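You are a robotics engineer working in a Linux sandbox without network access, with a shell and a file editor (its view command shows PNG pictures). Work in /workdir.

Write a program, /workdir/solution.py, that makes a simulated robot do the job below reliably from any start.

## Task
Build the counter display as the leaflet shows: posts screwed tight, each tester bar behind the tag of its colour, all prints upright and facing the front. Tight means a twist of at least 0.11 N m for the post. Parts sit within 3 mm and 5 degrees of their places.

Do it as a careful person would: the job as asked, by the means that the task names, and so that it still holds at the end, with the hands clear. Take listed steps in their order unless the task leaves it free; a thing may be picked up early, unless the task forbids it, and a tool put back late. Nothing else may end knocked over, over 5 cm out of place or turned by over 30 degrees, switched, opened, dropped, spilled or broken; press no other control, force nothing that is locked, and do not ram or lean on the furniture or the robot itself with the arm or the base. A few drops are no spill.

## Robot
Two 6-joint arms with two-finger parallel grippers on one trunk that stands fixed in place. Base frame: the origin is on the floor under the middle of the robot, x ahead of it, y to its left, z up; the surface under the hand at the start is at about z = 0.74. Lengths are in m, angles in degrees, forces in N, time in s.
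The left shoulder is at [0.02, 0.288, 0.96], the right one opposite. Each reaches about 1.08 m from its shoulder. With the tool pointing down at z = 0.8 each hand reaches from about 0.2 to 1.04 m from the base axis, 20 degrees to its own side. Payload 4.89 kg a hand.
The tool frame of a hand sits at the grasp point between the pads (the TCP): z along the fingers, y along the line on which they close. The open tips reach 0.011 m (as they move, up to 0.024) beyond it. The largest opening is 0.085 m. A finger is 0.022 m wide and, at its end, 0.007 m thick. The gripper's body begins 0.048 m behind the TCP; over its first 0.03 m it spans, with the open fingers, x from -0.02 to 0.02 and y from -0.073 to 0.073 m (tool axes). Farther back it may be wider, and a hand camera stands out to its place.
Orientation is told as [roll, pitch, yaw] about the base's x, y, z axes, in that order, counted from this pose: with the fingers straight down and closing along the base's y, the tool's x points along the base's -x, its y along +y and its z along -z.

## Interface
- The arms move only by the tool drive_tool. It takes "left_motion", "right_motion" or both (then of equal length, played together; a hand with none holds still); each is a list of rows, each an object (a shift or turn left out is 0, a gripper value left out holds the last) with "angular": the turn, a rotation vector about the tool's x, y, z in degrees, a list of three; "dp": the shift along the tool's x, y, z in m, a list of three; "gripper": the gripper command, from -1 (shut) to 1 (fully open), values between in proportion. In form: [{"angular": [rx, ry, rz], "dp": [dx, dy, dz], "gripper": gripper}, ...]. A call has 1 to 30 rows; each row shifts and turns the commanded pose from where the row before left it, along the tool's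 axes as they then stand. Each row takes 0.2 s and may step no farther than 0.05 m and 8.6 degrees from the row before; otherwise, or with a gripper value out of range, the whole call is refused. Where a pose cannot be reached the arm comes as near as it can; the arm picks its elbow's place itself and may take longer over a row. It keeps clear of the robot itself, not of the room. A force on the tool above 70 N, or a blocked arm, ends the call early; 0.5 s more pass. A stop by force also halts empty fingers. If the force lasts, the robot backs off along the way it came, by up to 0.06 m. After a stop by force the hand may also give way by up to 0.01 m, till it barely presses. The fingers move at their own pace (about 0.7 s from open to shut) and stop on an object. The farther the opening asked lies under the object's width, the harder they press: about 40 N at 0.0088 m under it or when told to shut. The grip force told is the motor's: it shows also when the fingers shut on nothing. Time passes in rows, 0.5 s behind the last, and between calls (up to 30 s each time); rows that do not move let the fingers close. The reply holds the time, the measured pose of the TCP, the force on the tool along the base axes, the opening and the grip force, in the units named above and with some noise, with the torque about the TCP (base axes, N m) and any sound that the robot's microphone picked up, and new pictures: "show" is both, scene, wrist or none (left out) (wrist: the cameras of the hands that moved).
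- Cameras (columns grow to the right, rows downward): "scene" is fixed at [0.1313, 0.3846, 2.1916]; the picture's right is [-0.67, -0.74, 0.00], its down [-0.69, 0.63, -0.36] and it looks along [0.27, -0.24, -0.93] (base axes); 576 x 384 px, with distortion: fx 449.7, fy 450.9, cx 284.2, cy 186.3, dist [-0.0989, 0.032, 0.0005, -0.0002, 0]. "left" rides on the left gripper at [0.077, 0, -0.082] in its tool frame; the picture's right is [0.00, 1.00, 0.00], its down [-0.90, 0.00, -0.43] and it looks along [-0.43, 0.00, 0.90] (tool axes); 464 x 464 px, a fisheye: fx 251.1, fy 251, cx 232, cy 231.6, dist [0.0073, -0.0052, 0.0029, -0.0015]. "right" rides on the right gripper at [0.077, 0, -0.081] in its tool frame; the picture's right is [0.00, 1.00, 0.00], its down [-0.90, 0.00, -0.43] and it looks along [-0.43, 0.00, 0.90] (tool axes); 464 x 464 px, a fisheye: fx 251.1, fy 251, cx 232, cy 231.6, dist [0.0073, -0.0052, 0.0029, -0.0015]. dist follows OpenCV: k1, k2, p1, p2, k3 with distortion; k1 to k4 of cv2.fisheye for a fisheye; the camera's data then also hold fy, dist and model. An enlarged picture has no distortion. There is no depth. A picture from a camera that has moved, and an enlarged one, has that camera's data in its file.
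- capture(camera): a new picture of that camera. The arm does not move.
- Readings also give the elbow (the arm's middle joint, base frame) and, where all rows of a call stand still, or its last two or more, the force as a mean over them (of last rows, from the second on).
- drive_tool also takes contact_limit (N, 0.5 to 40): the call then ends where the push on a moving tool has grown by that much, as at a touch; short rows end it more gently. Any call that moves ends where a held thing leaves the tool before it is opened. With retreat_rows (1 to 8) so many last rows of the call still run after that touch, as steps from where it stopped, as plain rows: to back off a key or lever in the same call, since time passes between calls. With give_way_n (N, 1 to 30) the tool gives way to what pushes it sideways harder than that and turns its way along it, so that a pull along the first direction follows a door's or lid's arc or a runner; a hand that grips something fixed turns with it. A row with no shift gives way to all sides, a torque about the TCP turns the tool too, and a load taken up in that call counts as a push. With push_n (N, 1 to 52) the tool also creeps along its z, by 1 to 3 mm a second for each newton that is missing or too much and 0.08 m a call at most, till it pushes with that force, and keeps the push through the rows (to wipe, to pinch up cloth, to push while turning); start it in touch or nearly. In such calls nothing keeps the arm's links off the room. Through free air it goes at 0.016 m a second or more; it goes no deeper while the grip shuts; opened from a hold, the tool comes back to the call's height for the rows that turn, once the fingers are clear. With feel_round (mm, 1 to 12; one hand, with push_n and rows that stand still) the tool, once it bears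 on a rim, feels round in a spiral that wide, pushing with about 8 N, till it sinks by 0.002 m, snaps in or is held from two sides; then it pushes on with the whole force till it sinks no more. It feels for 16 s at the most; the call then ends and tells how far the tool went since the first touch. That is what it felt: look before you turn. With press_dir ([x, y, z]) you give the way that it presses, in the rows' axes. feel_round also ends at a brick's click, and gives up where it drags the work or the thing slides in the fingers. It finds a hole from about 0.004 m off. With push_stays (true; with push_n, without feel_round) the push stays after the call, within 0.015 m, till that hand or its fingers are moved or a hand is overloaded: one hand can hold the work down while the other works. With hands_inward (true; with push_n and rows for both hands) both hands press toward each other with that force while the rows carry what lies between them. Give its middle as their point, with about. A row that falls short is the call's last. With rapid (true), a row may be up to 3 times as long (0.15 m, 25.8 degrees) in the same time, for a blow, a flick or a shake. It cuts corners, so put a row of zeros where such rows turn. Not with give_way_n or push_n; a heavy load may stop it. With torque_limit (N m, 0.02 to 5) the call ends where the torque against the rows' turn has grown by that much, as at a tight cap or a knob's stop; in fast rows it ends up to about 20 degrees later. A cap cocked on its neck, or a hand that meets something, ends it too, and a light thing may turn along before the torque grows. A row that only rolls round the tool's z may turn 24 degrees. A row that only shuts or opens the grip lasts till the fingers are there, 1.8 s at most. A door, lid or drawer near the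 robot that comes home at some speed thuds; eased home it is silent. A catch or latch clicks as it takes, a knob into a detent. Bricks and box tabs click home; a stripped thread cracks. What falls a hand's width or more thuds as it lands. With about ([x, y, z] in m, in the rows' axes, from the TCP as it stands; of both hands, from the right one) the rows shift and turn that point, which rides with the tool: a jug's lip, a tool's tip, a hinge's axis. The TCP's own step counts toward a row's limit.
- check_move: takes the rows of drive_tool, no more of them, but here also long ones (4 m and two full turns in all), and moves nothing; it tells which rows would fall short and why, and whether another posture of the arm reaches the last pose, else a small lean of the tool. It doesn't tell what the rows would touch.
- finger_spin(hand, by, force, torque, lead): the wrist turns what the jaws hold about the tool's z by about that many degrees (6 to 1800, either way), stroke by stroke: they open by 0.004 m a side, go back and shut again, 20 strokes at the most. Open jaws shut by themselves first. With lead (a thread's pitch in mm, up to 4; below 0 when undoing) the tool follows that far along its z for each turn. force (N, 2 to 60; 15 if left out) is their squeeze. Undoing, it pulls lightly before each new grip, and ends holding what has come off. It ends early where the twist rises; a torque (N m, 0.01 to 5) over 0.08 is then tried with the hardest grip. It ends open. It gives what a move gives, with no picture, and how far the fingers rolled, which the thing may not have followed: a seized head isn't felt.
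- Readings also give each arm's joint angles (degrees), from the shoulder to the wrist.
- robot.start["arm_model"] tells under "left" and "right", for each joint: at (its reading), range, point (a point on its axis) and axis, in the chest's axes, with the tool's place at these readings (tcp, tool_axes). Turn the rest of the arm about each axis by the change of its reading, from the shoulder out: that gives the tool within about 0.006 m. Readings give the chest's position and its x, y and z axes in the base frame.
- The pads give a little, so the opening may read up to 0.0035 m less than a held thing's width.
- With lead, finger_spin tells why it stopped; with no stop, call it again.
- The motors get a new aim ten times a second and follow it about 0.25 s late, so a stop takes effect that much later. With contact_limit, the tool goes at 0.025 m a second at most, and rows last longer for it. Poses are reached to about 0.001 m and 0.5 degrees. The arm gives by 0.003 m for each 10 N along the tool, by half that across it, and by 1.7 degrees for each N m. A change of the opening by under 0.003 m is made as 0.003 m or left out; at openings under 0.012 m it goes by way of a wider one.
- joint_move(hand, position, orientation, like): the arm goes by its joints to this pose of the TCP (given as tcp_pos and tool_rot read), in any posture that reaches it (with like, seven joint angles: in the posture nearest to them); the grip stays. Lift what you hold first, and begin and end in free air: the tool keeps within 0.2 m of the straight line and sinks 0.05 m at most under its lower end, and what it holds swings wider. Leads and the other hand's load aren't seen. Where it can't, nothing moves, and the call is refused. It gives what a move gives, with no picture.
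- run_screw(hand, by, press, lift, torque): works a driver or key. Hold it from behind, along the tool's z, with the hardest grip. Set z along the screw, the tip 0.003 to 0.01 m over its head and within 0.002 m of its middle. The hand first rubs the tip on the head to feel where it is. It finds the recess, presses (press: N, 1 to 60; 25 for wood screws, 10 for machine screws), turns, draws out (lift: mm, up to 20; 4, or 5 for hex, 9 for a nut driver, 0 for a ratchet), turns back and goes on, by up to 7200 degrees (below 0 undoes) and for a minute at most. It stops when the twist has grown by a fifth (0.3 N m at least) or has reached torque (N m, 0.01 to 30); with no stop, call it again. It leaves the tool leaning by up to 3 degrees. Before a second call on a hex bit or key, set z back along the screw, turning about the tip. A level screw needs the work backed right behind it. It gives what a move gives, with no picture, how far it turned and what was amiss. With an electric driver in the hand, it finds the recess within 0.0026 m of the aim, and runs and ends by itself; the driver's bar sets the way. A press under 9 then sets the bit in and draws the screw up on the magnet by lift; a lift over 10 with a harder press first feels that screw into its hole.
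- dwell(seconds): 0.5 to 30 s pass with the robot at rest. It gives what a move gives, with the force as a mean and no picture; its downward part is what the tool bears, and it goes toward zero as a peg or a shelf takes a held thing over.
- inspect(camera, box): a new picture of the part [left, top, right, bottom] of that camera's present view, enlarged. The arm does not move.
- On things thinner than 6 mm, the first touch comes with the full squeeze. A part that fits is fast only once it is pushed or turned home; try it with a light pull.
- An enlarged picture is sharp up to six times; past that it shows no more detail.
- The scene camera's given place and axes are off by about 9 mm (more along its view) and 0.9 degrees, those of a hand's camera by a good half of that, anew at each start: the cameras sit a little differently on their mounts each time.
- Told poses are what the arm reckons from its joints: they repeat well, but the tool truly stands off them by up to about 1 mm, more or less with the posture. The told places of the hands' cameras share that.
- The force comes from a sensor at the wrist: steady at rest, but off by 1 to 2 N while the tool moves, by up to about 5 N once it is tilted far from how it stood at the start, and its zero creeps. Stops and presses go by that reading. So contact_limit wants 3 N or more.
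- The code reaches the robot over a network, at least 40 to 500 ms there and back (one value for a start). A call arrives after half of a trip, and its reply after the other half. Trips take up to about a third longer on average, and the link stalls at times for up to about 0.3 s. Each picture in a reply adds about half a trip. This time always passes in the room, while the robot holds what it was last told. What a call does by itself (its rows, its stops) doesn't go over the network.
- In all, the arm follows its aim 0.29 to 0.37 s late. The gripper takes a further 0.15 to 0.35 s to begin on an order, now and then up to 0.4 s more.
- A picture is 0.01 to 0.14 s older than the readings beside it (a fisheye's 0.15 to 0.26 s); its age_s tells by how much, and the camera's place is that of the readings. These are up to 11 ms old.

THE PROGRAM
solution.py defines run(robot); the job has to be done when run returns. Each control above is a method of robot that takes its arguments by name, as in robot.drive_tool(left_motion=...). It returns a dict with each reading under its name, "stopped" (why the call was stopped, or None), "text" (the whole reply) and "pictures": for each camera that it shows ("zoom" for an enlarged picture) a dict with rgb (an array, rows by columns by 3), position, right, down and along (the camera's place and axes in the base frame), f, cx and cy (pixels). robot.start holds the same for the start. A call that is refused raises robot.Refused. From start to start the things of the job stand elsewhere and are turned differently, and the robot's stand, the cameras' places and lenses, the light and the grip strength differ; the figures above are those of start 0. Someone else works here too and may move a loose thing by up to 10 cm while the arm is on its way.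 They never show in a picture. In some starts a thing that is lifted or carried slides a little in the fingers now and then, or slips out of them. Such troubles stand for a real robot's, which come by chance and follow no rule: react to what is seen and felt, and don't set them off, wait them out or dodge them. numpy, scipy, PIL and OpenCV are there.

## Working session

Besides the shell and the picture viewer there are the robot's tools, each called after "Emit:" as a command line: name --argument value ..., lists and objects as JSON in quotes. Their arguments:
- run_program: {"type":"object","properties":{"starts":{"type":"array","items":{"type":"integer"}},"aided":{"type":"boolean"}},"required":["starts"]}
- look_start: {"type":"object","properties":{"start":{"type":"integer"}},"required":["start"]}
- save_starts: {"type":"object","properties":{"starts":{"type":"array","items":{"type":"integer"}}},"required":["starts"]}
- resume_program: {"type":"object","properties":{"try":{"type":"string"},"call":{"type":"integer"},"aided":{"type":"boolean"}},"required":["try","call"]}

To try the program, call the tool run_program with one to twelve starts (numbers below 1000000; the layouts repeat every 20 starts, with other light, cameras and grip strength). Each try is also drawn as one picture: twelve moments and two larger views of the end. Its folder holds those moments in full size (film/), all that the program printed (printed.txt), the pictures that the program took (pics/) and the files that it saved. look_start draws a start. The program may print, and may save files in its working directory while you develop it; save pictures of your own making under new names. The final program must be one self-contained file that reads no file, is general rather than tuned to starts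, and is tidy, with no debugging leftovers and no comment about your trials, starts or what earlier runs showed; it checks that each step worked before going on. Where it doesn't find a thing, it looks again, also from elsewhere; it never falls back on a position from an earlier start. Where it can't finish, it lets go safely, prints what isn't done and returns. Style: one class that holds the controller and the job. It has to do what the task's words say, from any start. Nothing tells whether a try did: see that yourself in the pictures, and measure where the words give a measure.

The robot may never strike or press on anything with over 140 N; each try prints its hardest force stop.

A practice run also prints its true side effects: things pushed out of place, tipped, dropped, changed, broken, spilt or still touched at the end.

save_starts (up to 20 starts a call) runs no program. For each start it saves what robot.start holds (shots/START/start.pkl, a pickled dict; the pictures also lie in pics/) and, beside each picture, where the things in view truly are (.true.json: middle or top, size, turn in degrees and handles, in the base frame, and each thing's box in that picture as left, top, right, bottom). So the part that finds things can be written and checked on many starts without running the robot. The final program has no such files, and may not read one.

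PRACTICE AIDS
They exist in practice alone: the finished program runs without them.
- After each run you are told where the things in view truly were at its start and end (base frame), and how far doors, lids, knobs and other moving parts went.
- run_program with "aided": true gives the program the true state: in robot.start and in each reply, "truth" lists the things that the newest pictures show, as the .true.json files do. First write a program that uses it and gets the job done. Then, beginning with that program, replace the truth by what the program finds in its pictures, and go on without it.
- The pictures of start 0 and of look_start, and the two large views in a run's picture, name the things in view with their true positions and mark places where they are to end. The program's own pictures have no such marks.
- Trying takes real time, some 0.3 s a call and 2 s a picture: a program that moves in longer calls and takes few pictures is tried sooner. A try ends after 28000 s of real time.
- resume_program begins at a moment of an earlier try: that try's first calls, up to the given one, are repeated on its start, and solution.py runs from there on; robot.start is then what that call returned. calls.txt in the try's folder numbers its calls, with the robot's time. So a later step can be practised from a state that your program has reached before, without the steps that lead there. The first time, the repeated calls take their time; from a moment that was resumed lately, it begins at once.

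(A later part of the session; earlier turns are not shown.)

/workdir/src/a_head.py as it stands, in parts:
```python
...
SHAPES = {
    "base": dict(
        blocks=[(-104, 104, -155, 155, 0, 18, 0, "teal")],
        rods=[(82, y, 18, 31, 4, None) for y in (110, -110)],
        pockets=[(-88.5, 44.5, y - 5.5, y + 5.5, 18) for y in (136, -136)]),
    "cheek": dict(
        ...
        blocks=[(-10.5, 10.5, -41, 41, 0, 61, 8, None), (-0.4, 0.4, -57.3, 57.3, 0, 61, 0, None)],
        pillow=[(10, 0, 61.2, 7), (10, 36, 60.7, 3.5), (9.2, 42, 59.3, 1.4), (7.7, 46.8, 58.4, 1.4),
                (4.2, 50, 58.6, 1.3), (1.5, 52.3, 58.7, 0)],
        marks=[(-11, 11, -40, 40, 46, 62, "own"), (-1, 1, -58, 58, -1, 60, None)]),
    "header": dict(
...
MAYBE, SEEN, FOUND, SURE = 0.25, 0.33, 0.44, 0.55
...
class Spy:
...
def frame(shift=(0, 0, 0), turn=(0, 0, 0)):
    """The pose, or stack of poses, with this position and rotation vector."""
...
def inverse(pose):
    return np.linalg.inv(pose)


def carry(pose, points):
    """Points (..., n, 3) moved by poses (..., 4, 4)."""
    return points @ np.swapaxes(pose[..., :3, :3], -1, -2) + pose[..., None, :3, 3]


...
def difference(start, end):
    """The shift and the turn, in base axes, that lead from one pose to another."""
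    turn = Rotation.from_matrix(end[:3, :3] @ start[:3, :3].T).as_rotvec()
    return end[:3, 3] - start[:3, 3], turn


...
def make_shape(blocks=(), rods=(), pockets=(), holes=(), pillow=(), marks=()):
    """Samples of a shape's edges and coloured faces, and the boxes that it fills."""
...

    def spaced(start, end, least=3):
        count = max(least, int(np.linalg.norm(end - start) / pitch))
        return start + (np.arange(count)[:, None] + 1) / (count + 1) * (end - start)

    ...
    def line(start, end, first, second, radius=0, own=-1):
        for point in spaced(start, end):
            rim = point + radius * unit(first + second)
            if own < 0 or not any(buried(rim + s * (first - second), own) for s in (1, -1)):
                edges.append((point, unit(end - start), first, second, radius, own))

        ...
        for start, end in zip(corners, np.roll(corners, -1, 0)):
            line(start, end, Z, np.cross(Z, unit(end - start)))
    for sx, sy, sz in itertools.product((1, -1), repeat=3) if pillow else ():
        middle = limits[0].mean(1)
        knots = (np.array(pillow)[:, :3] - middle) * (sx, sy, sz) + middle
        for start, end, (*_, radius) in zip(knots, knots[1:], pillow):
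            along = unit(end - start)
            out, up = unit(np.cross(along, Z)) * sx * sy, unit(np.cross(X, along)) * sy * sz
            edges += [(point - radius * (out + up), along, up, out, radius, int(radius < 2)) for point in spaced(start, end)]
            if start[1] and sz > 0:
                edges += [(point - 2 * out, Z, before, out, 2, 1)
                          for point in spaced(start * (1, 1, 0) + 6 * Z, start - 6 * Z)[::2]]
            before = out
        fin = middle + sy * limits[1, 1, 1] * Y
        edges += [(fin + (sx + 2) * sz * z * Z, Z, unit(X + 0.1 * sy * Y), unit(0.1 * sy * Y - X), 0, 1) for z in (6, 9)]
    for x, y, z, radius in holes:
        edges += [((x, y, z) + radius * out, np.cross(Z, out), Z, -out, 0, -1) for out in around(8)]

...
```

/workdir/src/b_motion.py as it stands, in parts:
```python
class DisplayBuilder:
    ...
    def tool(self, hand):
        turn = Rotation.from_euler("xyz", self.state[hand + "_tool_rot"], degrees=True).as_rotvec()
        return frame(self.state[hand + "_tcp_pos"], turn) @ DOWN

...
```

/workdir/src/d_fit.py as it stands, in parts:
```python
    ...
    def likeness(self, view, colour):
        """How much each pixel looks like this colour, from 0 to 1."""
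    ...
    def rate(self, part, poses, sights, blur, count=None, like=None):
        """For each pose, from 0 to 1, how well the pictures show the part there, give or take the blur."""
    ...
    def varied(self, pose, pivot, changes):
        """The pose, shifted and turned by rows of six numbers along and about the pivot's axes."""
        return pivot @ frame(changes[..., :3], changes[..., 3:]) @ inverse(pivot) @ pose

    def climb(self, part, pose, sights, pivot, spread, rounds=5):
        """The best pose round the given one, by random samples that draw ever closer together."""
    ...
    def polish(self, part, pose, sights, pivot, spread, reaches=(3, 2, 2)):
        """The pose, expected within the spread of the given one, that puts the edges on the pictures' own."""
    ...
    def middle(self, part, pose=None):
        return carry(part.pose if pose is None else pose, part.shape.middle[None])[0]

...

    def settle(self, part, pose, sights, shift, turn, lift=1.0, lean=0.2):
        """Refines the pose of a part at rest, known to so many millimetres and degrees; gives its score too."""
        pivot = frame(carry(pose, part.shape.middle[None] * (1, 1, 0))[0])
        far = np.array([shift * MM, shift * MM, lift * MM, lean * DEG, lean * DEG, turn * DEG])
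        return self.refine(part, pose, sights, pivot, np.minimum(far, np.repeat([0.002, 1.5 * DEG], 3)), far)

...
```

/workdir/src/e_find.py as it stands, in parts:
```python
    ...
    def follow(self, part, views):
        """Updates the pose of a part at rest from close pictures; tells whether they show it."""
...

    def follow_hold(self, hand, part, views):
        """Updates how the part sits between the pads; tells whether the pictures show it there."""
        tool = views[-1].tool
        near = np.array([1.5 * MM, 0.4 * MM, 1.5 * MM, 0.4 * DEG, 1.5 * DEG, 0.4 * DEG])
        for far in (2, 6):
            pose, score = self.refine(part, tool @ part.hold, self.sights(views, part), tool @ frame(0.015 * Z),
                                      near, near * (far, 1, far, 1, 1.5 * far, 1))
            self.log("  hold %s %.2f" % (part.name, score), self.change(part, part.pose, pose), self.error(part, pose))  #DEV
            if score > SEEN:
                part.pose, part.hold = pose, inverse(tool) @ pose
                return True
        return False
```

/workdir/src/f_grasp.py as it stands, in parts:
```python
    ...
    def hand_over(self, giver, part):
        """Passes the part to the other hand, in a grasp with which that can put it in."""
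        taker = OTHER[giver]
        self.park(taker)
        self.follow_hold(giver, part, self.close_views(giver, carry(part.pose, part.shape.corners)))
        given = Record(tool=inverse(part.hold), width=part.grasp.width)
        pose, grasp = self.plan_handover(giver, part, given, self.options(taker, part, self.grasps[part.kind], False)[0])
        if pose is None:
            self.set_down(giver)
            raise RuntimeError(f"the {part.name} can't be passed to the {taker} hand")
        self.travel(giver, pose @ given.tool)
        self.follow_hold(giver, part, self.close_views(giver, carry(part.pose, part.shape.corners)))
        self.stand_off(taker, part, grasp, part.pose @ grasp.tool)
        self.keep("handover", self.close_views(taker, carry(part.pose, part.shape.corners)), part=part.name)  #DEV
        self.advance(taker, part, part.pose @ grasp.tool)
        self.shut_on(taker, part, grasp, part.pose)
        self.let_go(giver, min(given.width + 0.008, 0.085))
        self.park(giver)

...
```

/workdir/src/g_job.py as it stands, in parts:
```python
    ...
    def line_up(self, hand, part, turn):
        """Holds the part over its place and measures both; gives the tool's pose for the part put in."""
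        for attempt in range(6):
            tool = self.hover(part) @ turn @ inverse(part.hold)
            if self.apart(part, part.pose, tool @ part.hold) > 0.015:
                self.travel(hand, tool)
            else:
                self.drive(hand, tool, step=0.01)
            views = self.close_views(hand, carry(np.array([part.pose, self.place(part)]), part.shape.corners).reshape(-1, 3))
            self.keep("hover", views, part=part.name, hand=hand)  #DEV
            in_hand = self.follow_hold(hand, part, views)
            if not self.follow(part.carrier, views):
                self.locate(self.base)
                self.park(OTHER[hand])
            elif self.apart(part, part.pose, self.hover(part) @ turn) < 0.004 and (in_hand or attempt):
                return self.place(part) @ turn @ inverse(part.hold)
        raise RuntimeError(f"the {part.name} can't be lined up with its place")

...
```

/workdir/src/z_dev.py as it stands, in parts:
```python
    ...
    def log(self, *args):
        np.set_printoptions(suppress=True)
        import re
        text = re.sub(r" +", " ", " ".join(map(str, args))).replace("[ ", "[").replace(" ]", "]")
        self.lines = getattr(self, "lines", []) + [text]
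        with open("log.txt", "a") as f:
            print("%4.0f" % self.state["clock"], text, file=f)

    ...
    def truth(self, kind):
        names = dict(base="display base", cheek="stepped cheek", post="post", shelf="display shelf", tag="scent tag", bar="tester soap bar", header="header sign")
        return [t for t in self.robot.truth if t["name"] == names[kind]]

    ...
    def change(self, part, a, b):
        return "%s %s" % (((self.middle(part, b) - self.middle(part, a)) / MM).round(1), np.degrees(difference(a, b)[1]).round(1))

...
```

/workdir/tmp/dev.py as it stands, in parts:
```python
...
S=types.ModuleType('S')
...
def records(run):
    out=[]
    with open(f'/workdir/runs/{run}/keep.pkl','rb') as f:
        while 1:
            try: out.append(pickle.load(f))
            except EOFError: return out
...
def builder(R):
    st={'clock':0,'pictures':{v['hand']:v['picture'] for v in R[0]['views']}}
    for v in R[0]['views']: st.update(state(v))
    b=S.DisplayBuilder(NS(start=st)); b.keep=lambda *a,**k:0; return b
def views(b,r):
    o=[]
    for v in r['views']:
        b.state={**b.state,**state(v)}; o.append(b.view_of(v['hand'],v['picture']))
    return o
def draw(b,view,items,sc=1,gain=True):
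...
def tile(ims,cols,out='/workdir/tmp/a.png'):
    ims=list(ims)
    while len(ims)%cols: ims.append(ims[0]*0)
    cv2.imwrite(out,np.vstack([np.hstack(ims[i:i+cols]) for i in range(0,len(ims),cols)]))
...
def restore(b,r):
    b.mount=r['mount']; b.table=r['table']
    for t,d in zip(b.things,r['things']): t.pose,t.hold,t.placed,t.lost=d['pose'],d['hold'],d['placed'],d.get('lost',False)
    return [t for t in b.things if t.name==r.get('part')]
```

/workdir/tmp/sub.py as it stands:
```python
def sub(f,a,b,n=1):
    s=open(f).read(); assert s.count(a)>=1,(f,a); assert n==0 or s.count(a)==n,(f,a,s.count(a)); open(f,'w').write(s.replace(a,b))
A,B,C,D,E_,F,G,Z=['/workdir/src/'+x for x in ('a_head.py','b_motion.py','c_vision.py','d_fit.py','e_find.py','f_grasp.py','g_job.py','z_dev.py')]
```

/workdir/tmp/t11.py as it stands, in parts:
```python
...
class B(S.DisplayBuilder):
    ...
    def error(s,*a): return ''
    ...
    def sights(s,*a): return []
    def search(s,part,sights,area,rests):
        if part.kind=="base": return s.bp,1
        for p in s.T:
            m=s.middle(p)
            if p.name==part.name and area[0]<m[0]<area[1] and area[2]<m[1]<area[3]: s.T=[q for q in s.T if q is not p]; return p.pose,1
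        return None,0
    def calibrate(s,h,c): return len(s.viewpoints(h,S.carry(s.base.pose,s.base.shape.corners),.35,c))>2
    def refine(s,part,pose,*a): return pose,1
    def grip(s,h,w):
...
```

```bash
cd /workdir/runs; for s in 61 62 63 64 66; do echo $s; grep -E "charcoal tag" 021_start$s/log.txt | grep -E "search|closer|TROUBLE|follow" | cut -c1-120; done; awk '/== rose bar/,/== charcoal bar/' 021_start66/log.txt | cut -c1-130; grep -h closer 021_start6*/log.txt | awk '{print $3,$4,$5}' | cut -c1-20 | sort | tr '\n' ';'
```

```text
61
 216  search charcoal tag 0.45 [358. -110.5 764.] [0. 0. 0.2]
 254  closer charcoal tag 0.35 [352.2 -126.9 765.] [0.1 0. -179.9]
 254  search charcoal tag 0.50 [361.3 -77.3 743.7] [-0.8 90. 0.8]
 282  closer charcoal tag 0.48 [363.5 -113.1 741.5] [127.2 0.3 -127.1]
1136  TROUBLE no hand can take the charcoal tag to its place
1154  search charcoal tag 0.52 [395.1 -225.5 764.] [0. 0. -179.9]
1172  closer charcoal tag 0.66 [394.8 -225.3 765.4] [0. -0.1 0.6]
1185  follow charcoal tag 0.61 [-0.8 0.5 -1.2] [-0. 0.1 -0.5] | err [0. 1.2 1.2] y-90.0 t0
62
 222  search charcoal tag 0.40 [505.7 -266.9 760.5] [0. 0. 1.5]
 265  closer charcoal tag 0.31 [511.2 -270.9 764.4] [0. -0.1 -0.1]
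 265  search charcoal tag 0.47 [518.2 -217. 742.4] [-69.7 69. 69.7]
 291  closer charcoal tag 0.46 [508.5 -226.8 748.3] [-0.8 90. 0.8]
63
 204  search charcoal tag 0.46 [442.9 -376.3 765.] [-0. 0. -0.3]
 235  closer charcoal tag 0.47 [443. -376.1 765.4] [0. 0. 179.4]
 866  follow charcoal tag 0.58 [-0.1 -0.7 1.2] [-0. -0. 0.4] | err [-0.1 -0.9 3.5] y-90.0 t0
64
 233  search charcoal tag 0.40 [406.5 -291.5 762.7] [-0. -0. -179.9]
 279  closer charcoal tag 0.28 [411.7 -263.2 764.] [-0.1 -0. -179.3]
 279  search charcoal tag 0.50 [410.3 -227.1 743.5] [-1. 90. 1.]
 306  closer charcoal tag 0.44 [421.6 -219.9 745.5] [-69.4 69.2 69.4]
 893  TROUBLE no hand can take the charcoal tag to its place
 911  search charcoal tag 0.24 [532. -324. 765.4] [0. -0. 99.7]
 911  search charcoal tag 0.31 [421.1 -217.3 747.3] [-71.4 67.9 71.4]
 940  closer charcoal tag 0.45 [421.6 -219.1 746.6] [69.2 69.3 -69.2]
 956  follow charcoal tag 0.47 [-1. 1.7 -0.1] [0.3 -0.5 0.7] | err [-22.4 158.6 -16.5] y-90.0 t0
 967  TROUBLE the jaws didn't close on the charcoal tag
 989  search charcoal tag 0.23 [530.6 -227.9 764.8] [0. -0. 102.7]
 989  search charcoal tag 0.38 [467.6 -219.7 747.] [-71.6 67.7 71.6]
1020  closer charcoal tag 0.38 [468. -221.6 757.4] [-69.6 69.1 69.6]
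1038  search charcoal tag 0.28 [441.5 -377.7 764.1] [-0. -0. -1.4]
1059  closer charcoal tag 0.65 [442.2 -377.7 765.7] [0. 0.1 0.1]
1072  follow charcoal tag 0.58 [-1. 1.3 -0.8] [-0. -0.1 0.6] | err [-0.8 0.6 1.9] y-90.0 t0
66
 263  search charcoal tag 0.39 [408.4 -171.8 763.1] [-0. -0. -0.4]
 303  closer charcoal tag 0.28 [415.2 -171.8 762.1] [-0. 0. -0.1]
 303  search charcoal tag 0.47 [421.9 -110.2 744.2] [-69.7 69. 69.7]
 327  closer charcoal tag 0.47 [415.1 -120.1 745.4] [-127.2 0.2 127.2]
 909  TROUBLE no hand can take the charcoal tag to its place
 926  search charcoal tag 0.24 [447.2 -241.1 762.3] [0. -0. -5.1]
 926  search charcoal tag 0.42 [424.3 -110. 747.] [-69.4 69.2 69.4]
 954  closer charcoal tag 0.58 [425. -110.8 746.9] [-69.1 69.4 69.1]
 954  TROUBLE no hand can take the charcoal tag to its place
 974  search charcoal tag 0.27 [420.1 -147.9 765.5] [-0. 0. -173.4]
 992  closer charcoal tag 0.26 [416.9 -173.7 761.2] [0. 0. -0.1]
 992  search charcoal tag 0.38 [424.5 -110. 747.4] [-69.3 69.3 69.3]
1017  closer charcoal tag 0.34 [414.5 -120.7 752.8] [-127.1 0.3 127.1]
1034  search charcoal tag 0.43 [445.3 -268. 765.5] [0. 0. 179.7]
1056  closer charcoal tag 0.51 [445.1 -268.2 764.8] [0. 0. 179.5]
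1071  follow charcoal tag 0.57 [-1.2 1.2 0.5] [0. 0.1 0.1] | err [-1. 1. 2.3] y-90.0 t0
1172 == rose bar
1172  plan rose bar left cost 0.7 width 0.021 along [0. -0. -1.] [0. 0. 72.]
1179  follow rose bar 0.55 [-0.3 -0.2 -1.] [0. -0.1 -0.] | err [-1.1 -0. 1.1] y-90.0 t90
1185  shut left 0.0213 29.7 [-0.2, 1.8, 2.0]
1191  hold rose bar 0.31 [-1.6 0.1 0.8] [0. -0.6 0.1] | err [-1.8 0.2 1.] y-90.0 t92
1191  hold rose bar 0.32 [-0.7 1. 8.9] [-0.5 -0.1 -0.4] | err [-0.9 1.2 9.1] y-90.0 t92
1191  follow shelf 0.50 [0.2 -0.2 -0.1] [0. 0. 0.1] | err [-0.5 -0.1 1.4] y-90.0 t0
1194  hold rose bar 0.37 [-0.2 2. 7.4] [-3.6 -0.7 0.7] | err [-0.5 1.5 8.6] y-90.0 t92
1194  follow shelf 0.51 [0.1 -0.2 -0.3] [-0. -0. -0.] | err [-0.4 -0.3 1.1] y-90.0 t0
1197  hold rose bar 0.30 [-1.2 -1.4 0.6] [-0. 0.2 -0.] | err [-0.7 1.1 9.] y-90.0 t91
1197  hold rose bar 0.40 [-1.5 20.1 9.2] [-1.2 0.1 0.2] | err [-1. 22.5 17.6] y-90.0 t91
1197  follow shelf 0.51 [-0.4 -0.2 0.5] [0. 0. 0.] | err [-0.8 -0.5 1.6] y-90.0 t0
1202  hold rose bar 0.36 [-1.2 -1.5 0.5] [0.2 -0. 0.] | err [-1. 22.6 18.5] y-90.0 t91
1202  follow shelf 0.62 [0.2 0.4 -0.2] [-0. -0. -0.] | err [-0.6 -0.1 1.4] y-90.0 t0
1205  !stop left None 0.0052 0.5
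1209  peck [0. 0.] [0.6 -0.1 10.7] [0.5, 1.1, 3.3]
1211  peck [-0.4 0.] [-0.8 0.6 10.7] [4.5, 1.9, 0.3]
1214  peck [-0.2 -0.6] [-0.5 -0.1 10.8] [3.1, 0.6, 0.2]
1216  peck [0.4 1.] [0.4 0.6 11.2] [1.4, 1.6, 1.6]
1220  hold rose bar 0.37 [-0.2 3. 7.] [2.1 -0.4 -0.1] | err [0.8 29.5 11.4] y-90.0 t89
1220  follow shelf 0.57 [-1.2 -0.1 -0.3] [-0. -0. -0.5] | err [-0.8 -0.2 1.] y-90.0 t0
1222  hold rose bar 0.39 [-1.6 6.2 5.1] [0.5 0.5 0.7] | err [0.5 37.1 14.7] y-91.0 t89
1222  follow shelf 0.52 [0.1 -0.1 0.1] [-0. 0. 0.] | err [-0.7 -0.3 1.2] y-90.0 t0
1226  hold rose bar 0.41 [-1. -9.7 13.1] [7.2 -0.5 -0.7] | err [0.5 29.3 28.1] y-92.0 t89
1226  follow shelf 0.55 [-0.2 0. -0.2] [-0. -0. 0.] | err [-0.9 -0.2 1.] y-90.0 t0
1230  hold rose bar 0.32 [-1.1 -0.8 -1.2] [-1. -0. 0.1] | err [-0.1 32.2 23.] y-91.0 t90
1230  hold rose bar 0.32 [-1.1 -0.8 -1.2] [-1. -0. 0.1] | err [-0.1 32.2 23.] y-91.0 t90
1230  follow shelf 0.53 [0.1 0.6 -0.3] [-0. -0. -0.1] | err [-0.8 0.4 0.7] y-90.0 t0
1233  hold rose bar 0.37 [-1.5 -0.9 4.1] [-0.4 -0. 0.] | err [-0.6 32.6 27.7] y-91.0 t90
1233  follow shelf 0.53 [0. 0.2 0.] [-0. -0. 0.] | err [-0.8 -0.4 0.7] y-90.0 t0
1236  !stop left None 0.0056 1.1
1236  hold rose bar 0.37 [-1.2 -1.2 0.3] [0.5 0.1 0.3] | err [-0.7 31.7 27.9] y-91.0 t90
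1236  follow shelf 0.51 [0. 0.1 -0.1] [-0. -0. 0.] | err [-0.8 -0.4 0.5] y-90.0 t0
1236  TROUBLE the rose bar can't be lined up with its place
1236  hold rose bar 0.36 [0.1 -0.2 0.1] [0. 0. 0.] | err [-0.6 31.5 28.] y-91.0 t90
1247  TROUBLE the rose bar can't be passed to the right hand
1270  search rose bar 0.37 [425. -52.6 778.] [-0. 0. 179.8]
1287  closer rose bar 0.50 [424.4 -54.7 778.] [-0. 0.1 0.6]
1287  plan rose bar left cost 0.8 width 0.021 along [0. -0. -1.] [0. 0. 75.]
1304  follow rose bar 0.57 [-0.4 -0. -1.7] [0. 0.2 -1.1] | err [-2. -0.8 1.3] y-90.0 t90
1310  shut left 0.0213 30.5 [0.6, 1.6, 1.6]
1316  hold rose bar 0.34 [-1.3 -1.4 0.1] [-0.9 -0.5 -0.] | err [-1.4 -2. 1.2] y-90.0 t92
1316  follow shelf 0.48 [-0.1 -0.3 0.7] [0. 0. 0.1] | err [-0.9 -0.6 1.2] y-90.0 t0
1323  peck [0. 0.] [0.4 -0.1 2.6] [0.3, 1.2, 0.1]
1324  push [0.3 -0.8 -0.5] [0.9, 0.3, 6.4]
1328  follow shelf 0.59 [0.3 0. 0.2] [0. 0. -0.] | err [-0.6 -0.6 1.4] y-90.0 t0
1328  seated rose bar 0.63 [-0.3 2.1 -0.3] [0.2 0.1 0.1] | err [-1.5 0.4 1.6] y-90.0 t90
1328 == charcoal bar
charcoal bar 0.42;charcoal bar 0.44;charcoal bar 0.44;charcoal bar 0.44;charcoal bar 0.48;charcoal bar 0.51;charcoal bar 0.52;charcoal tag 0.26;charcoal tag 0.28;charcoal tag 0.28;charcoal tag 0.31;charcoal tag 0.34;charcoal tag 0.35;charcoal tag 0.38;charcoal tag 0.44;charcoal tag 0.45;charcoal tag 0.46;charcoal tag 0.47;charcoal tag 0.47;charcoal tag 0.48;charcoal tag 0.51;charcoal tag 0.58;charcoal tag 0.65;charcoal tag 0.66;cheek 0.59 [561.2;cheek 0.59 [658.1;cheek 0.60 [512.1;cheek 0.61 [562.9;cheek 0.66 [573.7;mint tag 0.55;oat bar 0.47;oat bar 0.49;oat bar 0.50;oat bar 0.52;oat bar 0.56;oat bar 0.62;oat tag 0.46;oat tag 0.46;oat tag 0.50;oat tag 0.52;oat tag 0.53;post 0.51 [459.3;post 0.53 [560.7;rose bar 0.50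;
```

```bash
cd /workdir; cat > tmp/t15.py <<'E'
from dev import *
ims=[]
for run in ('021_start61','021_start63','021_start64','021_start66'):
  R=records(run); b=builder(R)
  for name in ('mint bar','rose bar','charcoal bar','oat bar'):
    r=[r for r in R if r['name']=='hover' and r['part']==name][0]
    p=restore(b,r)[0]; V=views(b,r)
    ims.append(cv2.resize(draw(b,V[1],[(p,V[1].tool@p.hold)]),None,fx=1.5,fy=1.5)[:,260:436])
tile(ims,8)
E
cd tmp; python t15.py
```

```text
(no output)
```

View /workdir/tmp/a.png

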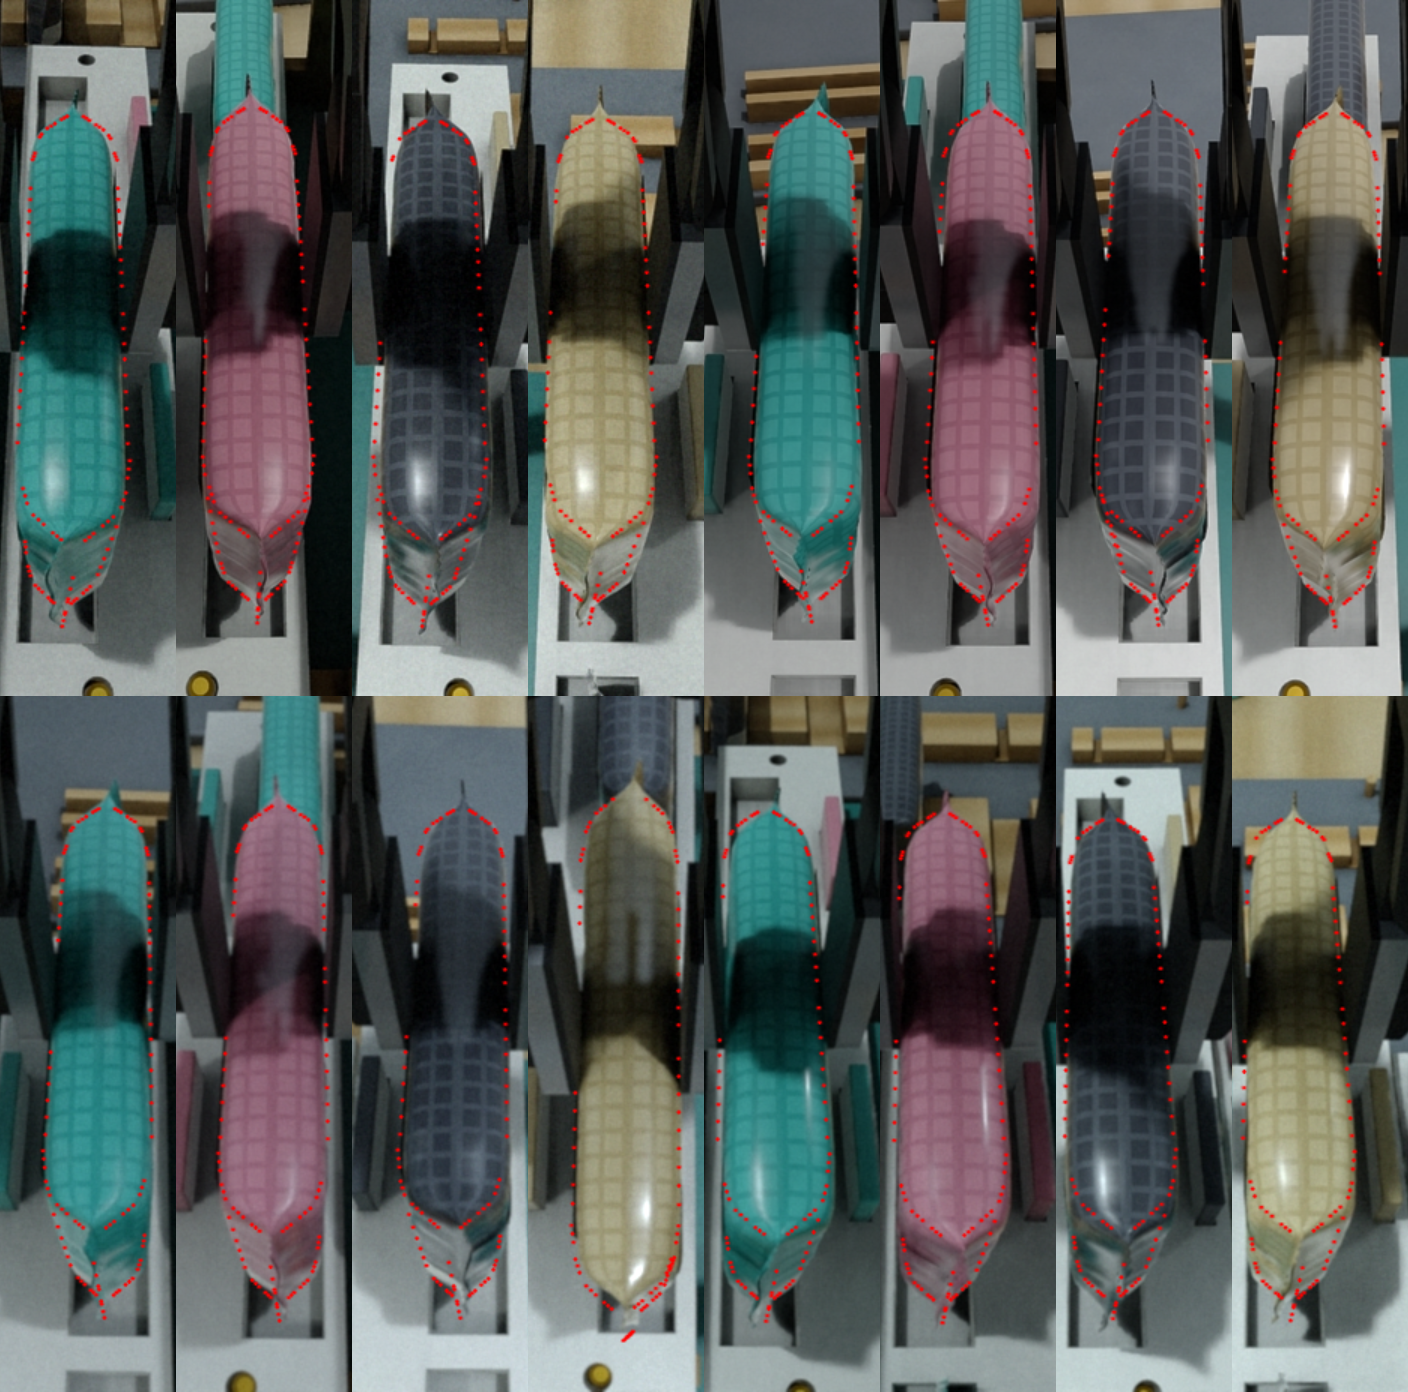

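```bash
cd /workdir/runs; python - <<'E'
import re,numpy as np
for s in (61,62,63,64,66):
    L=open(f'021_start{s}/log.txt').read().splitlines(); out=[]
    for i,l in enumerate(L):
        if ' shut ' in l and ' hold ' in L[i+1] and 'err' in L[i+1] and 'err' in L[i-1]:
            v=lambda t:[np.array(x.split(),float) for x in re.findall(r'\[(.*?)\]',t)]
            a,h=v(L[i-1]),v(L[i+1])
            slide=h[0]-h[2]+a[2]
            out.append('%s %s t%s'%(re.search(r'hold (\D+)',L[i+1])[1].split()[-1],slide.round(0).astype(int),L[i+1].split(' t')[-1]))
    print(s,'; '.join(out))
E
grep -h -A7 "== header" 021_start6*/log.txt | grep -v "==" | cut -c1-120; grep -h "seated header" 021_start6*/log.txt
```

```text
61 cheek [ 0 -1  0] t0; cheek [0 0 0] t0; post [ 3 -3  0] t0; post [0 0 0] t0; shelf [0 0 0] t0; shelf [0 0 0] t1; tag [1 0 2] t1; tag [0 0 1] t0; tag [0 0 1] t1; tag [-1  0  1] t0; bar [1 1 1] t88; bar [0 0 1] t89; bar [0 1 0] t90; bar [2 1 0] t89; header [0 0 0] t1
62 cheek [-1  0  0] t0; cheek [0 0 0] t0; post [ 0  0 -1] t0; post [ 0  0 -1] t0; shelf [0 1 0] t1; shelf [0 1 0] t1; tag [-1  0  1] t1; tag [0 0 1] t1
63 cheek [-1 -1 -1] t1; cheek [0 0 0] t0; post [0 0 0] t0; post [0 0 0] t0; shelf [-1 -1  0] t1; shelf [-1 -2 -6] t0; tag [-1  1  1] t1; tag [ 0  0 -2] t0; tag [-1  0  0] t1; tag [ 1  0 -2] t0; bar [0 1 1] t90; bar [0 1 1] t89; bar [-1  0  0] t90; bar [0 0 0] t91; header [-1  0  0] t0
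64 cheek [ 0 -1  0] t0; cheek [-1 -1  0] t1; post [0 0 1] t0; post [ 0 -1  0] t0; shelf [-2  0  0] t1; shelf [-3 -3  0] t1; tag [ 0 -1  1] t0; tag [-1  0  1] t2; tag [ 0 -1  0] t1; tag [-1  0 -4] t1; bar [0 1 1] t91; bar [0 0 0] t91; bar [ 0 -1  0] t89; bar [-6 -1 -3] t90; header [0 0 0] t1
66 cheek [1 0 0] t0; cheek [0 0 0] t0; post [0 0 0] t0; post [0 1 0] t0; shelf [ 0 -1  0] t0; shelf [-1 -1  0] t1; tag [-1  0  0] t1; tag [0 0 1] t2; tag [-1  0  0] t1; tag [0 0 1] t3; bar [-1 -1  0] t92; bar [-1  0  1] t92; bar [-2  0  0] t92; bar [-1 -1  0] t91; bar [-1  0  0] t91; header [-1  0  0] t0
1421  plan header right cost 0.1 width 0.006 along [0. -0. -1.] [0. 0. 86.]
1434  follow header 0.68 [0.8 0.8 0.5] [-0. -0.1 0.1] | err [0.6 0.7 0.2] y-133.0 t3
1440  shut right 0.0061 34.3 [-0.1, -1.8, 0.1]
1447  hold header 0.43 [-0.9 -1.3 0.6] [0.5 -0.1 0.5] | err [0.1 -0.5 0.6] y-90.0 t1
1447  follow base 0.56 [-0.1 0.5 0.7] [-0.1 -0.1 -0.2] | err [0.9 -0.6 0.3] y-90.0 t0
1456  peck [0. 0.] [-0.8 0.1 1.5] [-0.5, -0.8, -0.3]
1460  follow base 0.58 [0.6 -0.1 0.7] [0.1 0.2 -0.] | err [1.5 -0.6 0.9] y-90.0 t0
--
1044  plan header right cost 0.0 width 0.006 along [0. -0. -1.] [0. 0. 86.]
1051  follow header 0.70 [-0.1 0.9 0.4] [0. -0.1 -0.1] | err [0. -0.7 0.6] y-107.0 t7
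1057  shut right 0.0061 24.1 [1.1, 0.8, 0.0]
1064  hold header 0.40 [-1. 0.4 -0.] [-0.1 -0.3 -0.2] | err [-0.3 -0.4 0.1] y-91.0 t0
1064  follow base 0.59 [0.8 -0.6 1.] [0. -0.2 0.1] | err [0.8 -0.7 1.4] y-91.0 t0
1073  peck [0. 0.] [0.3 0. -1.5] [0.1, 0.6, 2.8]
1077  follow base 0.55 [-0. -0.6 0.3] [0.2 0. 0.] | err [0.8 -1.3 1.7] y-91.0 t0
--
1348  plan header right cost 0.0 width 0.006 along [0. -0. -1.] [0. 0. 86.]
1356  follow header 0.57 [-5.9 3.9 -0.6] [-0. -0.3 -1.5] | err [0.3 0.1 0.5] y-170.0 t3
1356  plan header right cost 0.2 width 0.006 along [0. 0.26 -0.97] [0. -4. 86.]
1360  follow header 0.56 [-0.2 0. 0.] [0.1 -0.1 -0.] | err [0.1 0.2 0.5] y-170.0 t3
1366  shut right 0.0061 42.3 [-0.1, -0.5, 0.9]
1374  hold header 0.27 [-0.7 -0.4 -0.5] [0.6 -0.1 -0.] | err [-0.2 -0.4 0.1] y-89.0 t1
1374  hold header 0.27 [-0.7 -0.4 -0.5] [0.6 -0.1 -0.] | err [-0.2 -0.4 0.1] y-89.0 t1
--
1390  plan header right cost 0.1 width 0.006 along [0. -0. -1.] [0. 0. 86.]
1403  follow header 0.68 [0.7 0.6 0.9] [-0.4 -0.1 -0.1] | err [-1. -0.3 1.3] y-155.0 t3
1410  shut right 0.0059 28.5 [0.1, -0.5, 0.6]
1417  hold header 0.39 [-0.9 -0.1 0.1] [0.4 -0.3 0.2] | err [-1.2 -0.2 1.8] y-90.0 t0
1417  follow base 0.45 [0.5 -0.7 1.6] [-0.1 -0.3 0.1] | err [-0.1 -1.4 2.1] y-90.0 t0
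1426  peck [0. 0.] [0.7 -0.3 -1.1] [-0.1, 0.4, 1.4]
1430  follow base 0.52 [-0.7 -0.1 -0.] [0.1 -0.1 0.1] | err [-0.9 -1.5 2.1] y-90.0 t0
1460  seated header 0.63 [-1.5 0.2 -0.6] [0.2 -0.3 -0.1] | err [0.8 1. 0.1] y-90.0 t0
1077  seated header 0.48 [0. 0.7 1.2] [-0.8 -0.2 0.3] | err [0.9 -0.9 2.8] y-90.0 t0
1390  seated header 0.44 [1. 0.7 -1.7] [-0. 0.1 -0.] | err [-0.3 0.5 1.4] y-90.0 t0
1430  seated header 0.63 [1.1 0.5 -1.6] [-0.1 0.3 -0.1] | err [-1.2 0.2 1.] y-90.0 t0
```

```bash
cd /workdir/tmp; cat > t19.py <<'E'
from dev import *
import copy
MM,DEG=S.MM,S.DEG
D=[]
for run in ('021_start61','021_start63','021_start64','021_start66','020_start48'):
  R=records(run); b=builder(R); seen=set()
  for r in R:
    if r['name'] not in('hover','approach','seated') or 'bar' not in r['part'] or (r['name'],r['part']) in seen: continue
    seen.add((r['name'],r['part']))
    if r['name']=='hover' and (run,r['part']) in (('021_start64','oat bar'),('020_start48','charcoal bar')): continue
    p=restore(b,r)[0]; V=views(b,r); sg=b.sights(V,p)
    pose=V[-1].tool@p.hold if r['name']=='hover' else p.pose
    for v in V: b.likeness(v,p.colour); v.raw=None; v.hues=None
    D.append([r['name'],copy.copy(p),pose,pose,sg])
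print(len(D))
def shape(x):
    k=[(x[0],0,x[1],x[2]),(x[3],x[4],x[5],x[6]),(x[7],x[8],x[9],x[10]),(x[11],x[12],x[13],1.4),(x[14],x[15],x[16],1.3),(1.5,x[17],x[18],0)]
    return S.make_shape(**{**S.SHAPES['bar'],'pillow':k}),k
x=np.array([10,61.2,7, 10,36,60.7,3.5, 9.2,42,59.3,1.4, 7.7,46.8,58.4, 4.2,50,58.6, 52.3,58.7])
def total(x):
    sh,_=shape(x); t=0
    for n,p,_,pose,sg in D: p.shape=sh; t+=b.rate(p,pose[None],sg,.4*MM,like=pose)[0]*(2 if n=='hover' else 1)
    return t/sum(2 if d[0]=='hover' else 1 for d in D)
rng=np.random.default_rng(0)
for it in range(4):
    sh,k=shape(x)
    for d in D:
        d[1].shape=sh; piv=S.frame(b.middle(d[1],d[2]))
        f=b.climb(d[1],d[2],d[4],piv,np.array([.7*MM,.7*MM,.3*MM,.1*DEG,.1*DEG,.2*DEG]),3); d[3]=b.polish(d[1],f,d[4],piv,np.array([.3*MM,.3*MM,.1*MM,.1*DEG,.1*DEG,.2*DEG]))
    best=total(x); print(it,best,np.round(k,1).tolist(),flush=True)
    for j in range(19*4):
        y=x.copy(); i=j%19; y[i]+=rng.choice([-1,1])*rng.choice([.3,.6,1.2])*(1.5 if i in(2,6,10,4) else 1)
        for y in (y,2*x-y):
            if min(y[[2,6,10]])<1 or not y[4]+2<y[8]<y[12]-1.5<y[15]-3<y[17]-4: continue
            t=total(y)
            if t>best+.0003: best,x=t,y; break
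print(best,np.round(shape(x)[1],1).tolist())
E
timeout 570 python t19.py
```

```text
58
0 0.5073175145594913 [[10.0, 0.0, 61.2, 7.0], [10.0, 36.0, 60.7, 3.5], [9.2, 42.0, 59.3, 1.4], [7.7, 46.8, 58.4, 1.4], [4.2, 50.0, 58.6, 1.3], [1.5, 52.3, 58.7, 0.0]]
1 0.537518480095918 [[10.0, 0.0, 60.9, 6.6], [10.0, 36.0, 59.5, 2.6], [9.5, 42.0, 57.2, 5.0], [8.0, 47.1, 58.7, 1.4], [4.2, 50.0, 58.6, 1.3], [1.5, 52.3, 59.0, 0.0]]
2 0.5383196490950645 [[10.0, 0.0, 60.6, 6.6], [10.0, 36.0, 59.5, 3.5], [9.5, 42.0, 57.2, 5.0], [8.0, 47.1, 58.7, 1.4], [4.2, 50.0, 58.6, 1.3], [1.5, 52.3, 59.0, 0.0]]
3 0.5428806292268189 [[10.0, 0.0, 60.3, 5.6], [10.0, 36.0, 58.3, 3.9], [9.8, 41.4, 57.2, 5.0], [8.0, 47.1, 58.7, 1.4], [3.9, 50.0, 58.6, 1.3], [1.5, 52.3, 59.0, 0.0]]
0.5436838214403309 [[10.0, 0.0, 60.3, 5.6], [10.0, 35.6, 58.3, 3.9], [9.8, 41.4, 57.2, 5.0], [8.0, 47.1, 58.7, 1.4], [3.9, 50.0, 58.6, 1.3], [1.5, 52.3, 59.0, 0.0]]
```

```bash
cd /workdir/tmp; python - <<'E'
from sub import *
import re
s=open(A).read()
i=s.index('        pillow=['); j=s.index('        marks=[(-11, 11')
s=s[:i]+'''        pillow=[(10, 0, 60.5, 5.6), (10, 35.6, 58.8, 3.9), (9.7, 41.4, 57.4, 5), (8, 47.1, 58.7, 1.4),
                (3.9, 50, 58.6, 1.3), (1.5, 52.3, 59, 0)],
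'''+s[j:]
open(A,'w').write(s)
sub(A,'def spaced(start, end, least=3):','def spaced(start, end, least=5):')
sub(A,'int(radius < 2)) for point in spaced(start, end)]','int(radius < 2))\n                      for point in spaced(start, end, 3)]')
s=open(D).read()
i=s.index('    def refine('); j=s.index('    def settle(')
s=s[:i]+'''    def refine(self, part, pose, sights, pivot, near, far, sinks=()):
        """The pose and its score: the farther from the given one, the better it has to fit. Sinking costs least."""
        starts = [pose] + [self.climb(part, pose, sights, pivot, far * np.repeat([1, turn], 3)) for turn in (0, 1)]
        starts += [self.climb(part, frame(-sink * Z) @ pose, sights, pivot, near / 2, 3) for sink in sinks]
        fits = [self.polish(part, start, sights, pivot, near) for start in starts]

        def worth(fit):
            shift = self.middle(part, fit) - self.middle(part, pose)
            shift[2] *= 0.3 if sinks and shift[2] < 0 else 1
            return self.score(part, fit, sights) - 12 * np.linalg.norm(shift) - 0.75 * np.linalg.norm(difference(pose, fit)[1])

        best = max(fits, key=worth)
        return best, self.score(part, best, sights)

'''+s[j:]
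open(D,'w').write(s)
s=open(E_).read()
i=s.index('    def follow_hold(')
s=s[:i]+'''    def follow_hold(self, part, views):
        """Updates how the part sits between the pads; tells whether the pictures show it there."""
        tool = views[-1].tool
        near = np.array([1.5 * MM, 0.8 * MM, 1.5 * MM, 0.4 * DEG, 1.5 * DEG, 0.4 * DEG])
        pose, score = self.refine(part, tool @ part.hold, self.sights(views, part), tool @ frame(0.015 * Z),
                                  near, near * (2, 1, 2, 1, 4, 1), (0.003, 0.006, 0.009, 0.013))
        self.log("  hold %s %.2f" % (part.name, score), self.change(part, part.pose, pose), self.error(part, pose))  #DEV
        if score > MAYBE:
            part.pose, part.hold = pose, inverse(tool) @ pose
        return score > MAYBE
'''
open(E_,'w').write(s)
sub(F,'self.follow_hold(giver, part,','self.follow_hold(part,',2)
sub(G,'self.follow_hold(hand, part, views)','self.follow_hold(part, views)')
E
cat > t20.py <<'E'
from dev import *
import copy,collections
MM,DEG=S.MM,S.DEG
kinds=sys.argv[1].split(','); res=collections.defaultdict(list)
P=[(0,0,0),(0,4,0),(0,8,0),(2.5,0,0),(-2.5,0,0),(0,0,5),(0,0,-5)]
for run in sys.argv[2:] or ('021_start61','021_start62','021_start63','021_start64','021_start66'):
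  R=records(run); b=builder(R); seen=set(); b.log=lambda *a:0
  for r in R:
    if r['name']!='hover' or r['part'].split()[-1] not in kinds: continue
    restore(b,r); p=[t for t in b.things if t.name==r['part'] and not t.placed][0]
    if id(p) in seen: continue
    seen.add(id(p)); b.robot.truth=r['truth']
    V=views(b,r); tool=V[-1].tool; prior=tool@p.hold
    c=p.carrier; b.follow(c,V); T=b.truth(c.kind); m=b.middle(c)
    off=m-min(T,key=lambda t:np.linalg.norm(t['centre']-m))['centre'] if T else np.array([0,0,.0015])
    m=b.middle(p,prior); true=min(b.truth(p.kind),key=lambda t:np.linalg.norm(t['centre']-m))['centre']+off
    ref=S.frame(true-m)@prior; foot=np.array([[0,0,0.]]); line=[]
    for dy,dz,t in P:
        st=S.frame([0,dy*MM,dz*MM])@b.varied(ref,tool@S.frame(.015*S.Z),np.array([0,0,0,0,t*DEG,0]))
        p.hold=S.inverse(tool)@st; p.pose=st; ok=b.follow_hold(p,V)
        e=(S.carry(p.pose,foot)-S.carry(ref,foot))[0]/MM; line.append([*e,S.difference(ref,p.pose)[1][0]/DEG,b.score(p,p.pose,b.sights(V,p))])
    res[p.kind].append(line)
for k,L in res.items():
    L=np.array(L); print(k,len(L),'score min/median',L[:,0,4].min().round(2),np.median(L[:,0,4]).round(2))
    for j,pp in enumerate(P): print('  ',pp,'mean',L[:,j,:4].mean(0).round(1),'sd',L[:,j,:4].std(0).round(1),'max',np.abs(L[:,j,:4]).max(0).round(1))
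E
(OMP_NUM_THREADS=1 python t20.py bar,header,post > o1.txt & OMP_NUM_THREADS=1 python t20.py tag,cheek,shelf > o2.txt; wait); cat o1.txt o2.txt
```

```text
post 10 score min/median 0.53 0.64
   (0, 0, 0) mean [ 0.1  0.5  0.2 -0.1] sd [0.7 0.7 0.5 0.2] max [1.5 1.6 0.8 0.4]
   (0, 4, 0) mean [ 0.1  0.5  0.2 -0.1] sd [0.7 0.7 0.5 0.2] max [1.5 1.6 0.9 0.4]
   (0, 8, 0) mean [ 0.1  0.5  0.2 -0.1] sd [0.7 0.7 0.4 0.2] max [1.5 1.6 0.7 0.4]
   (2.5, 0, 0) mean [ 0.2  0.5 -0.1 -0.1] sd [0.7 0.7 0.8 0.2] max [1.5 1.5 2.3 0.6]
   (-2.5, 0, 0) mean [ 0.1  0.5  0.2 -0.1] sd [0.7 0.7 0.4 0.2] max [1.5 1.5 0.7 0.4]
   (0, 0, 5) mean [ 0.2  0.6 -0.2 -0.1] sd [0.7 0.7 0.9 0.2] max [1.6 1.6 2.2 0.4]
   (0, 0, -5) mean [ 0.2  0.6 -0.2 -0.1] sd [0.8 0.7 0.9 0.3] max [1.5 1.6 2.2 0.5]
bar 16 score min/median 0.39 0.47
   (0, 0, 0) mean [-0.2  0.  -0.5 -0.1] sd [0.5 1.  0.8 0.8] max [1.4 2.6 2.2 1.8]
   (0, 4, 0) mean [-0.2  0.1 -0.4 -0.2] sd [0.5 1.  0.8 0.8] max [1.  2.8 2.  2.1]
   (0, 8, 0) mean [-0.3 -0.1 -0.4 -0.3] sd [0.5 1.  0.8 0.6] max [1.3 2.8 2.  2.1]
   (2.5, 0, 0) mean [-0.2  0.1 -0.6 -0.2] sd [0.6 1.  0.9 0.4] max [1.2 2.4 2.3 0.9]
   (-2.5, 0, 0) mean [-0.3 -0.2 -0.6 -0.2] sd [0.6 1.1 0.8 0.4] max [1.6 2.4 2.  1.4]
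   (0, 0, 5) mean [-0.2  0.3  0.2  0. ] sd [0.4 1.4 1.7 2.8] max [1.1 3.3 4.8 5.4]
   (0, 0, -5) mean [-0.3 -0.3 -2.  -0.8] sd [0.7 2.8 1.6 3.9] max [1.7 5.1 5.6 6.6]
header 4 score min/median 0.36 0.45
   (0, 0, 0) mean [-0.9 -0.   0.9  0. ] sd [0.2 0.8 1.7 0.5] max [1.2 1.2 2.2 0.8]
   (0, 4, 0) mean [-1.   0.1  1.4  0. ] sd [0.3 0.6 2.2 0.5] max [1.4 0.8 4.2 0.7]
   (0, 8, 0) mean [-1.   0.1  1.8  0.1] sd [0.1 0.9 2.4 0.4] max [1.2 1.2 4.8 0.8]
   (2.5, 0, 0) mean [-0.9 -0.1  0.  -0.4] sd [0.2 0.8 1.7 0.4] max [1.2 1.2 2.  1. ]
   (-2.5, 0, 0) mean [-1.  -0.9  0.3 -0.1] sd [0.1 1.2 1.8 0.3] max [1.2 2.1 3.1 0.4]
   (0, 0, 5) mean [-0.9 -4.  -2.5 -2.7] sd [0.4 2.3 0.9 2.3] max [1.4 6.8 3.3 5.3]
   (0, 0, -5) mean [-1.1  1.4  1.5  2.6] sd [0.1 3.  1.1 2.2] max [1.2 6.2 3.1 4.9]
cheek 10 score min/median 0.49 0.54
   (0, 0, 0) mean [-0.1 -0.3  0.1 -0. ] sd [1.1 0.4 1.4 0.2] max [2.1 0.9 3.6 0.4]
   (0, 4, 0) mean [ 0.2 -0.2  2.3  0.1] sd [1.2 0.4 2.5 0.4] max [2.2 0.9 6.6 0.9]
   (0, 8, 0) mean [-0.5 -0.2  3.5 -0. ] sd [2.4 0.4 3.  0.2] max [6.8 0.9 7.1 0.5]
   (2.5, 0, 0) mean [-0.1 -0.3  1.7 -0.1] sd [0.9 0.4 3.7 0.2] max [1.4 0.9 7.6 0.5]
   (-2.5, 0, 0) mean [-0.1 -0.1  1.2  0.2] sd [1.  0.3 3.1 0.2] max [1.7 0.7 7.1 0.7]
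   (0, 0, 5) mean [-5.3 -0.1  0.4  0.1] sd [1.5 0.4 1.8 0.2] max [7.6 0.8 3.7 0.4]
   (0, 0, -5) mean [ 1.8 -0.2  0.3 -0.1] sd [1.8 0.5 2.7 0.2] max [4.9 1.1 7.  0.3]
shelf 10 score min/median 0.6 0.66
   (0, 0, 0) mean [-0.   0.   1.  -0.2] sd [0.6 0.5 0.6 0.1] max [1.  1.1 2.  0.4]
   (0, 4, 0) mean [-0.   0.   1.  -0.2] sd [0.6 0.5 0.6 0.1] max [0.9 1.1 2.1 0.4]
   (0, 8, 0) mean [ 0.   0.   1.  -0.2] sd [0.6 0.5 0.6 0.1] max [0.9 1.1 2.1 0.4]
   (2.5, 0, 0) mean [ 0.   0.   1.  -0.2] sd [0.6 0.5 0.6 0.1] max [1.  1.1 2.1 0.4]
   (-2.5, 0, 0) mean [ 0.   0.   1.  -0.2] sd [0.6 0.5 0.6 0.1] max [0.9 1.1 2.1 0.5]
   (0, 0, 5) mean [ 0.   0.   1.  -0.2] sd [0.6 0.5 0.6 0.1] max [0.9 1.1 2.  0.4]
   (0, 0, -5) mean [ 0.   0.   1.  -0.2] sd [0.6 0.5 0.6 0.1] max [1.  1.1 2.1 0.4]
tag 18 score min/median 0.47 0.51
   (0, 0, 0) mean [ 0.1  0.7 -1.3  0.4] sd [0.5 0.8 0.8 0.5] max [1.  3.  3.9 1. ]
   (0, 4, 0) mean [ 0.1  0.8 -1.3  0.5] sd [0.5 0.7 0.6 0.3] max [0.9 2.7 3.2 1.2]
   (0, 8, 0) mean [ 0.1  0.8 -1.1  0.5] sd [0.5 0.5 0.5 0.4] max [1.  1.6 1.9 1.1]
   (2.5, 0, 0) mean [ 0.1  1.  -1.6  0.5] sd [0.5 0.6 0.7 0.5] max [1.  2.4 3.  1.2]
   (-2.5, 0, 0) mean [ 0.1  0.4 -1.6  0.4] sd [0.5 1.6 1.5 0.4] max [0.9 5.7 7.2 1. ]
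   (0, 0, 5) mean [ 0.2 -0.3 -1.7 -1.7] sd [0.6 1.7 3.  2.9] max [ 1.7  5.5 11.1  5.5]
   (0, 0, -5) mean [ 0.1  1.6 -1.8  3.8] sd [0.5 0.9 0.4 2.6] max [1.  2.9 2.6 6.6]
```

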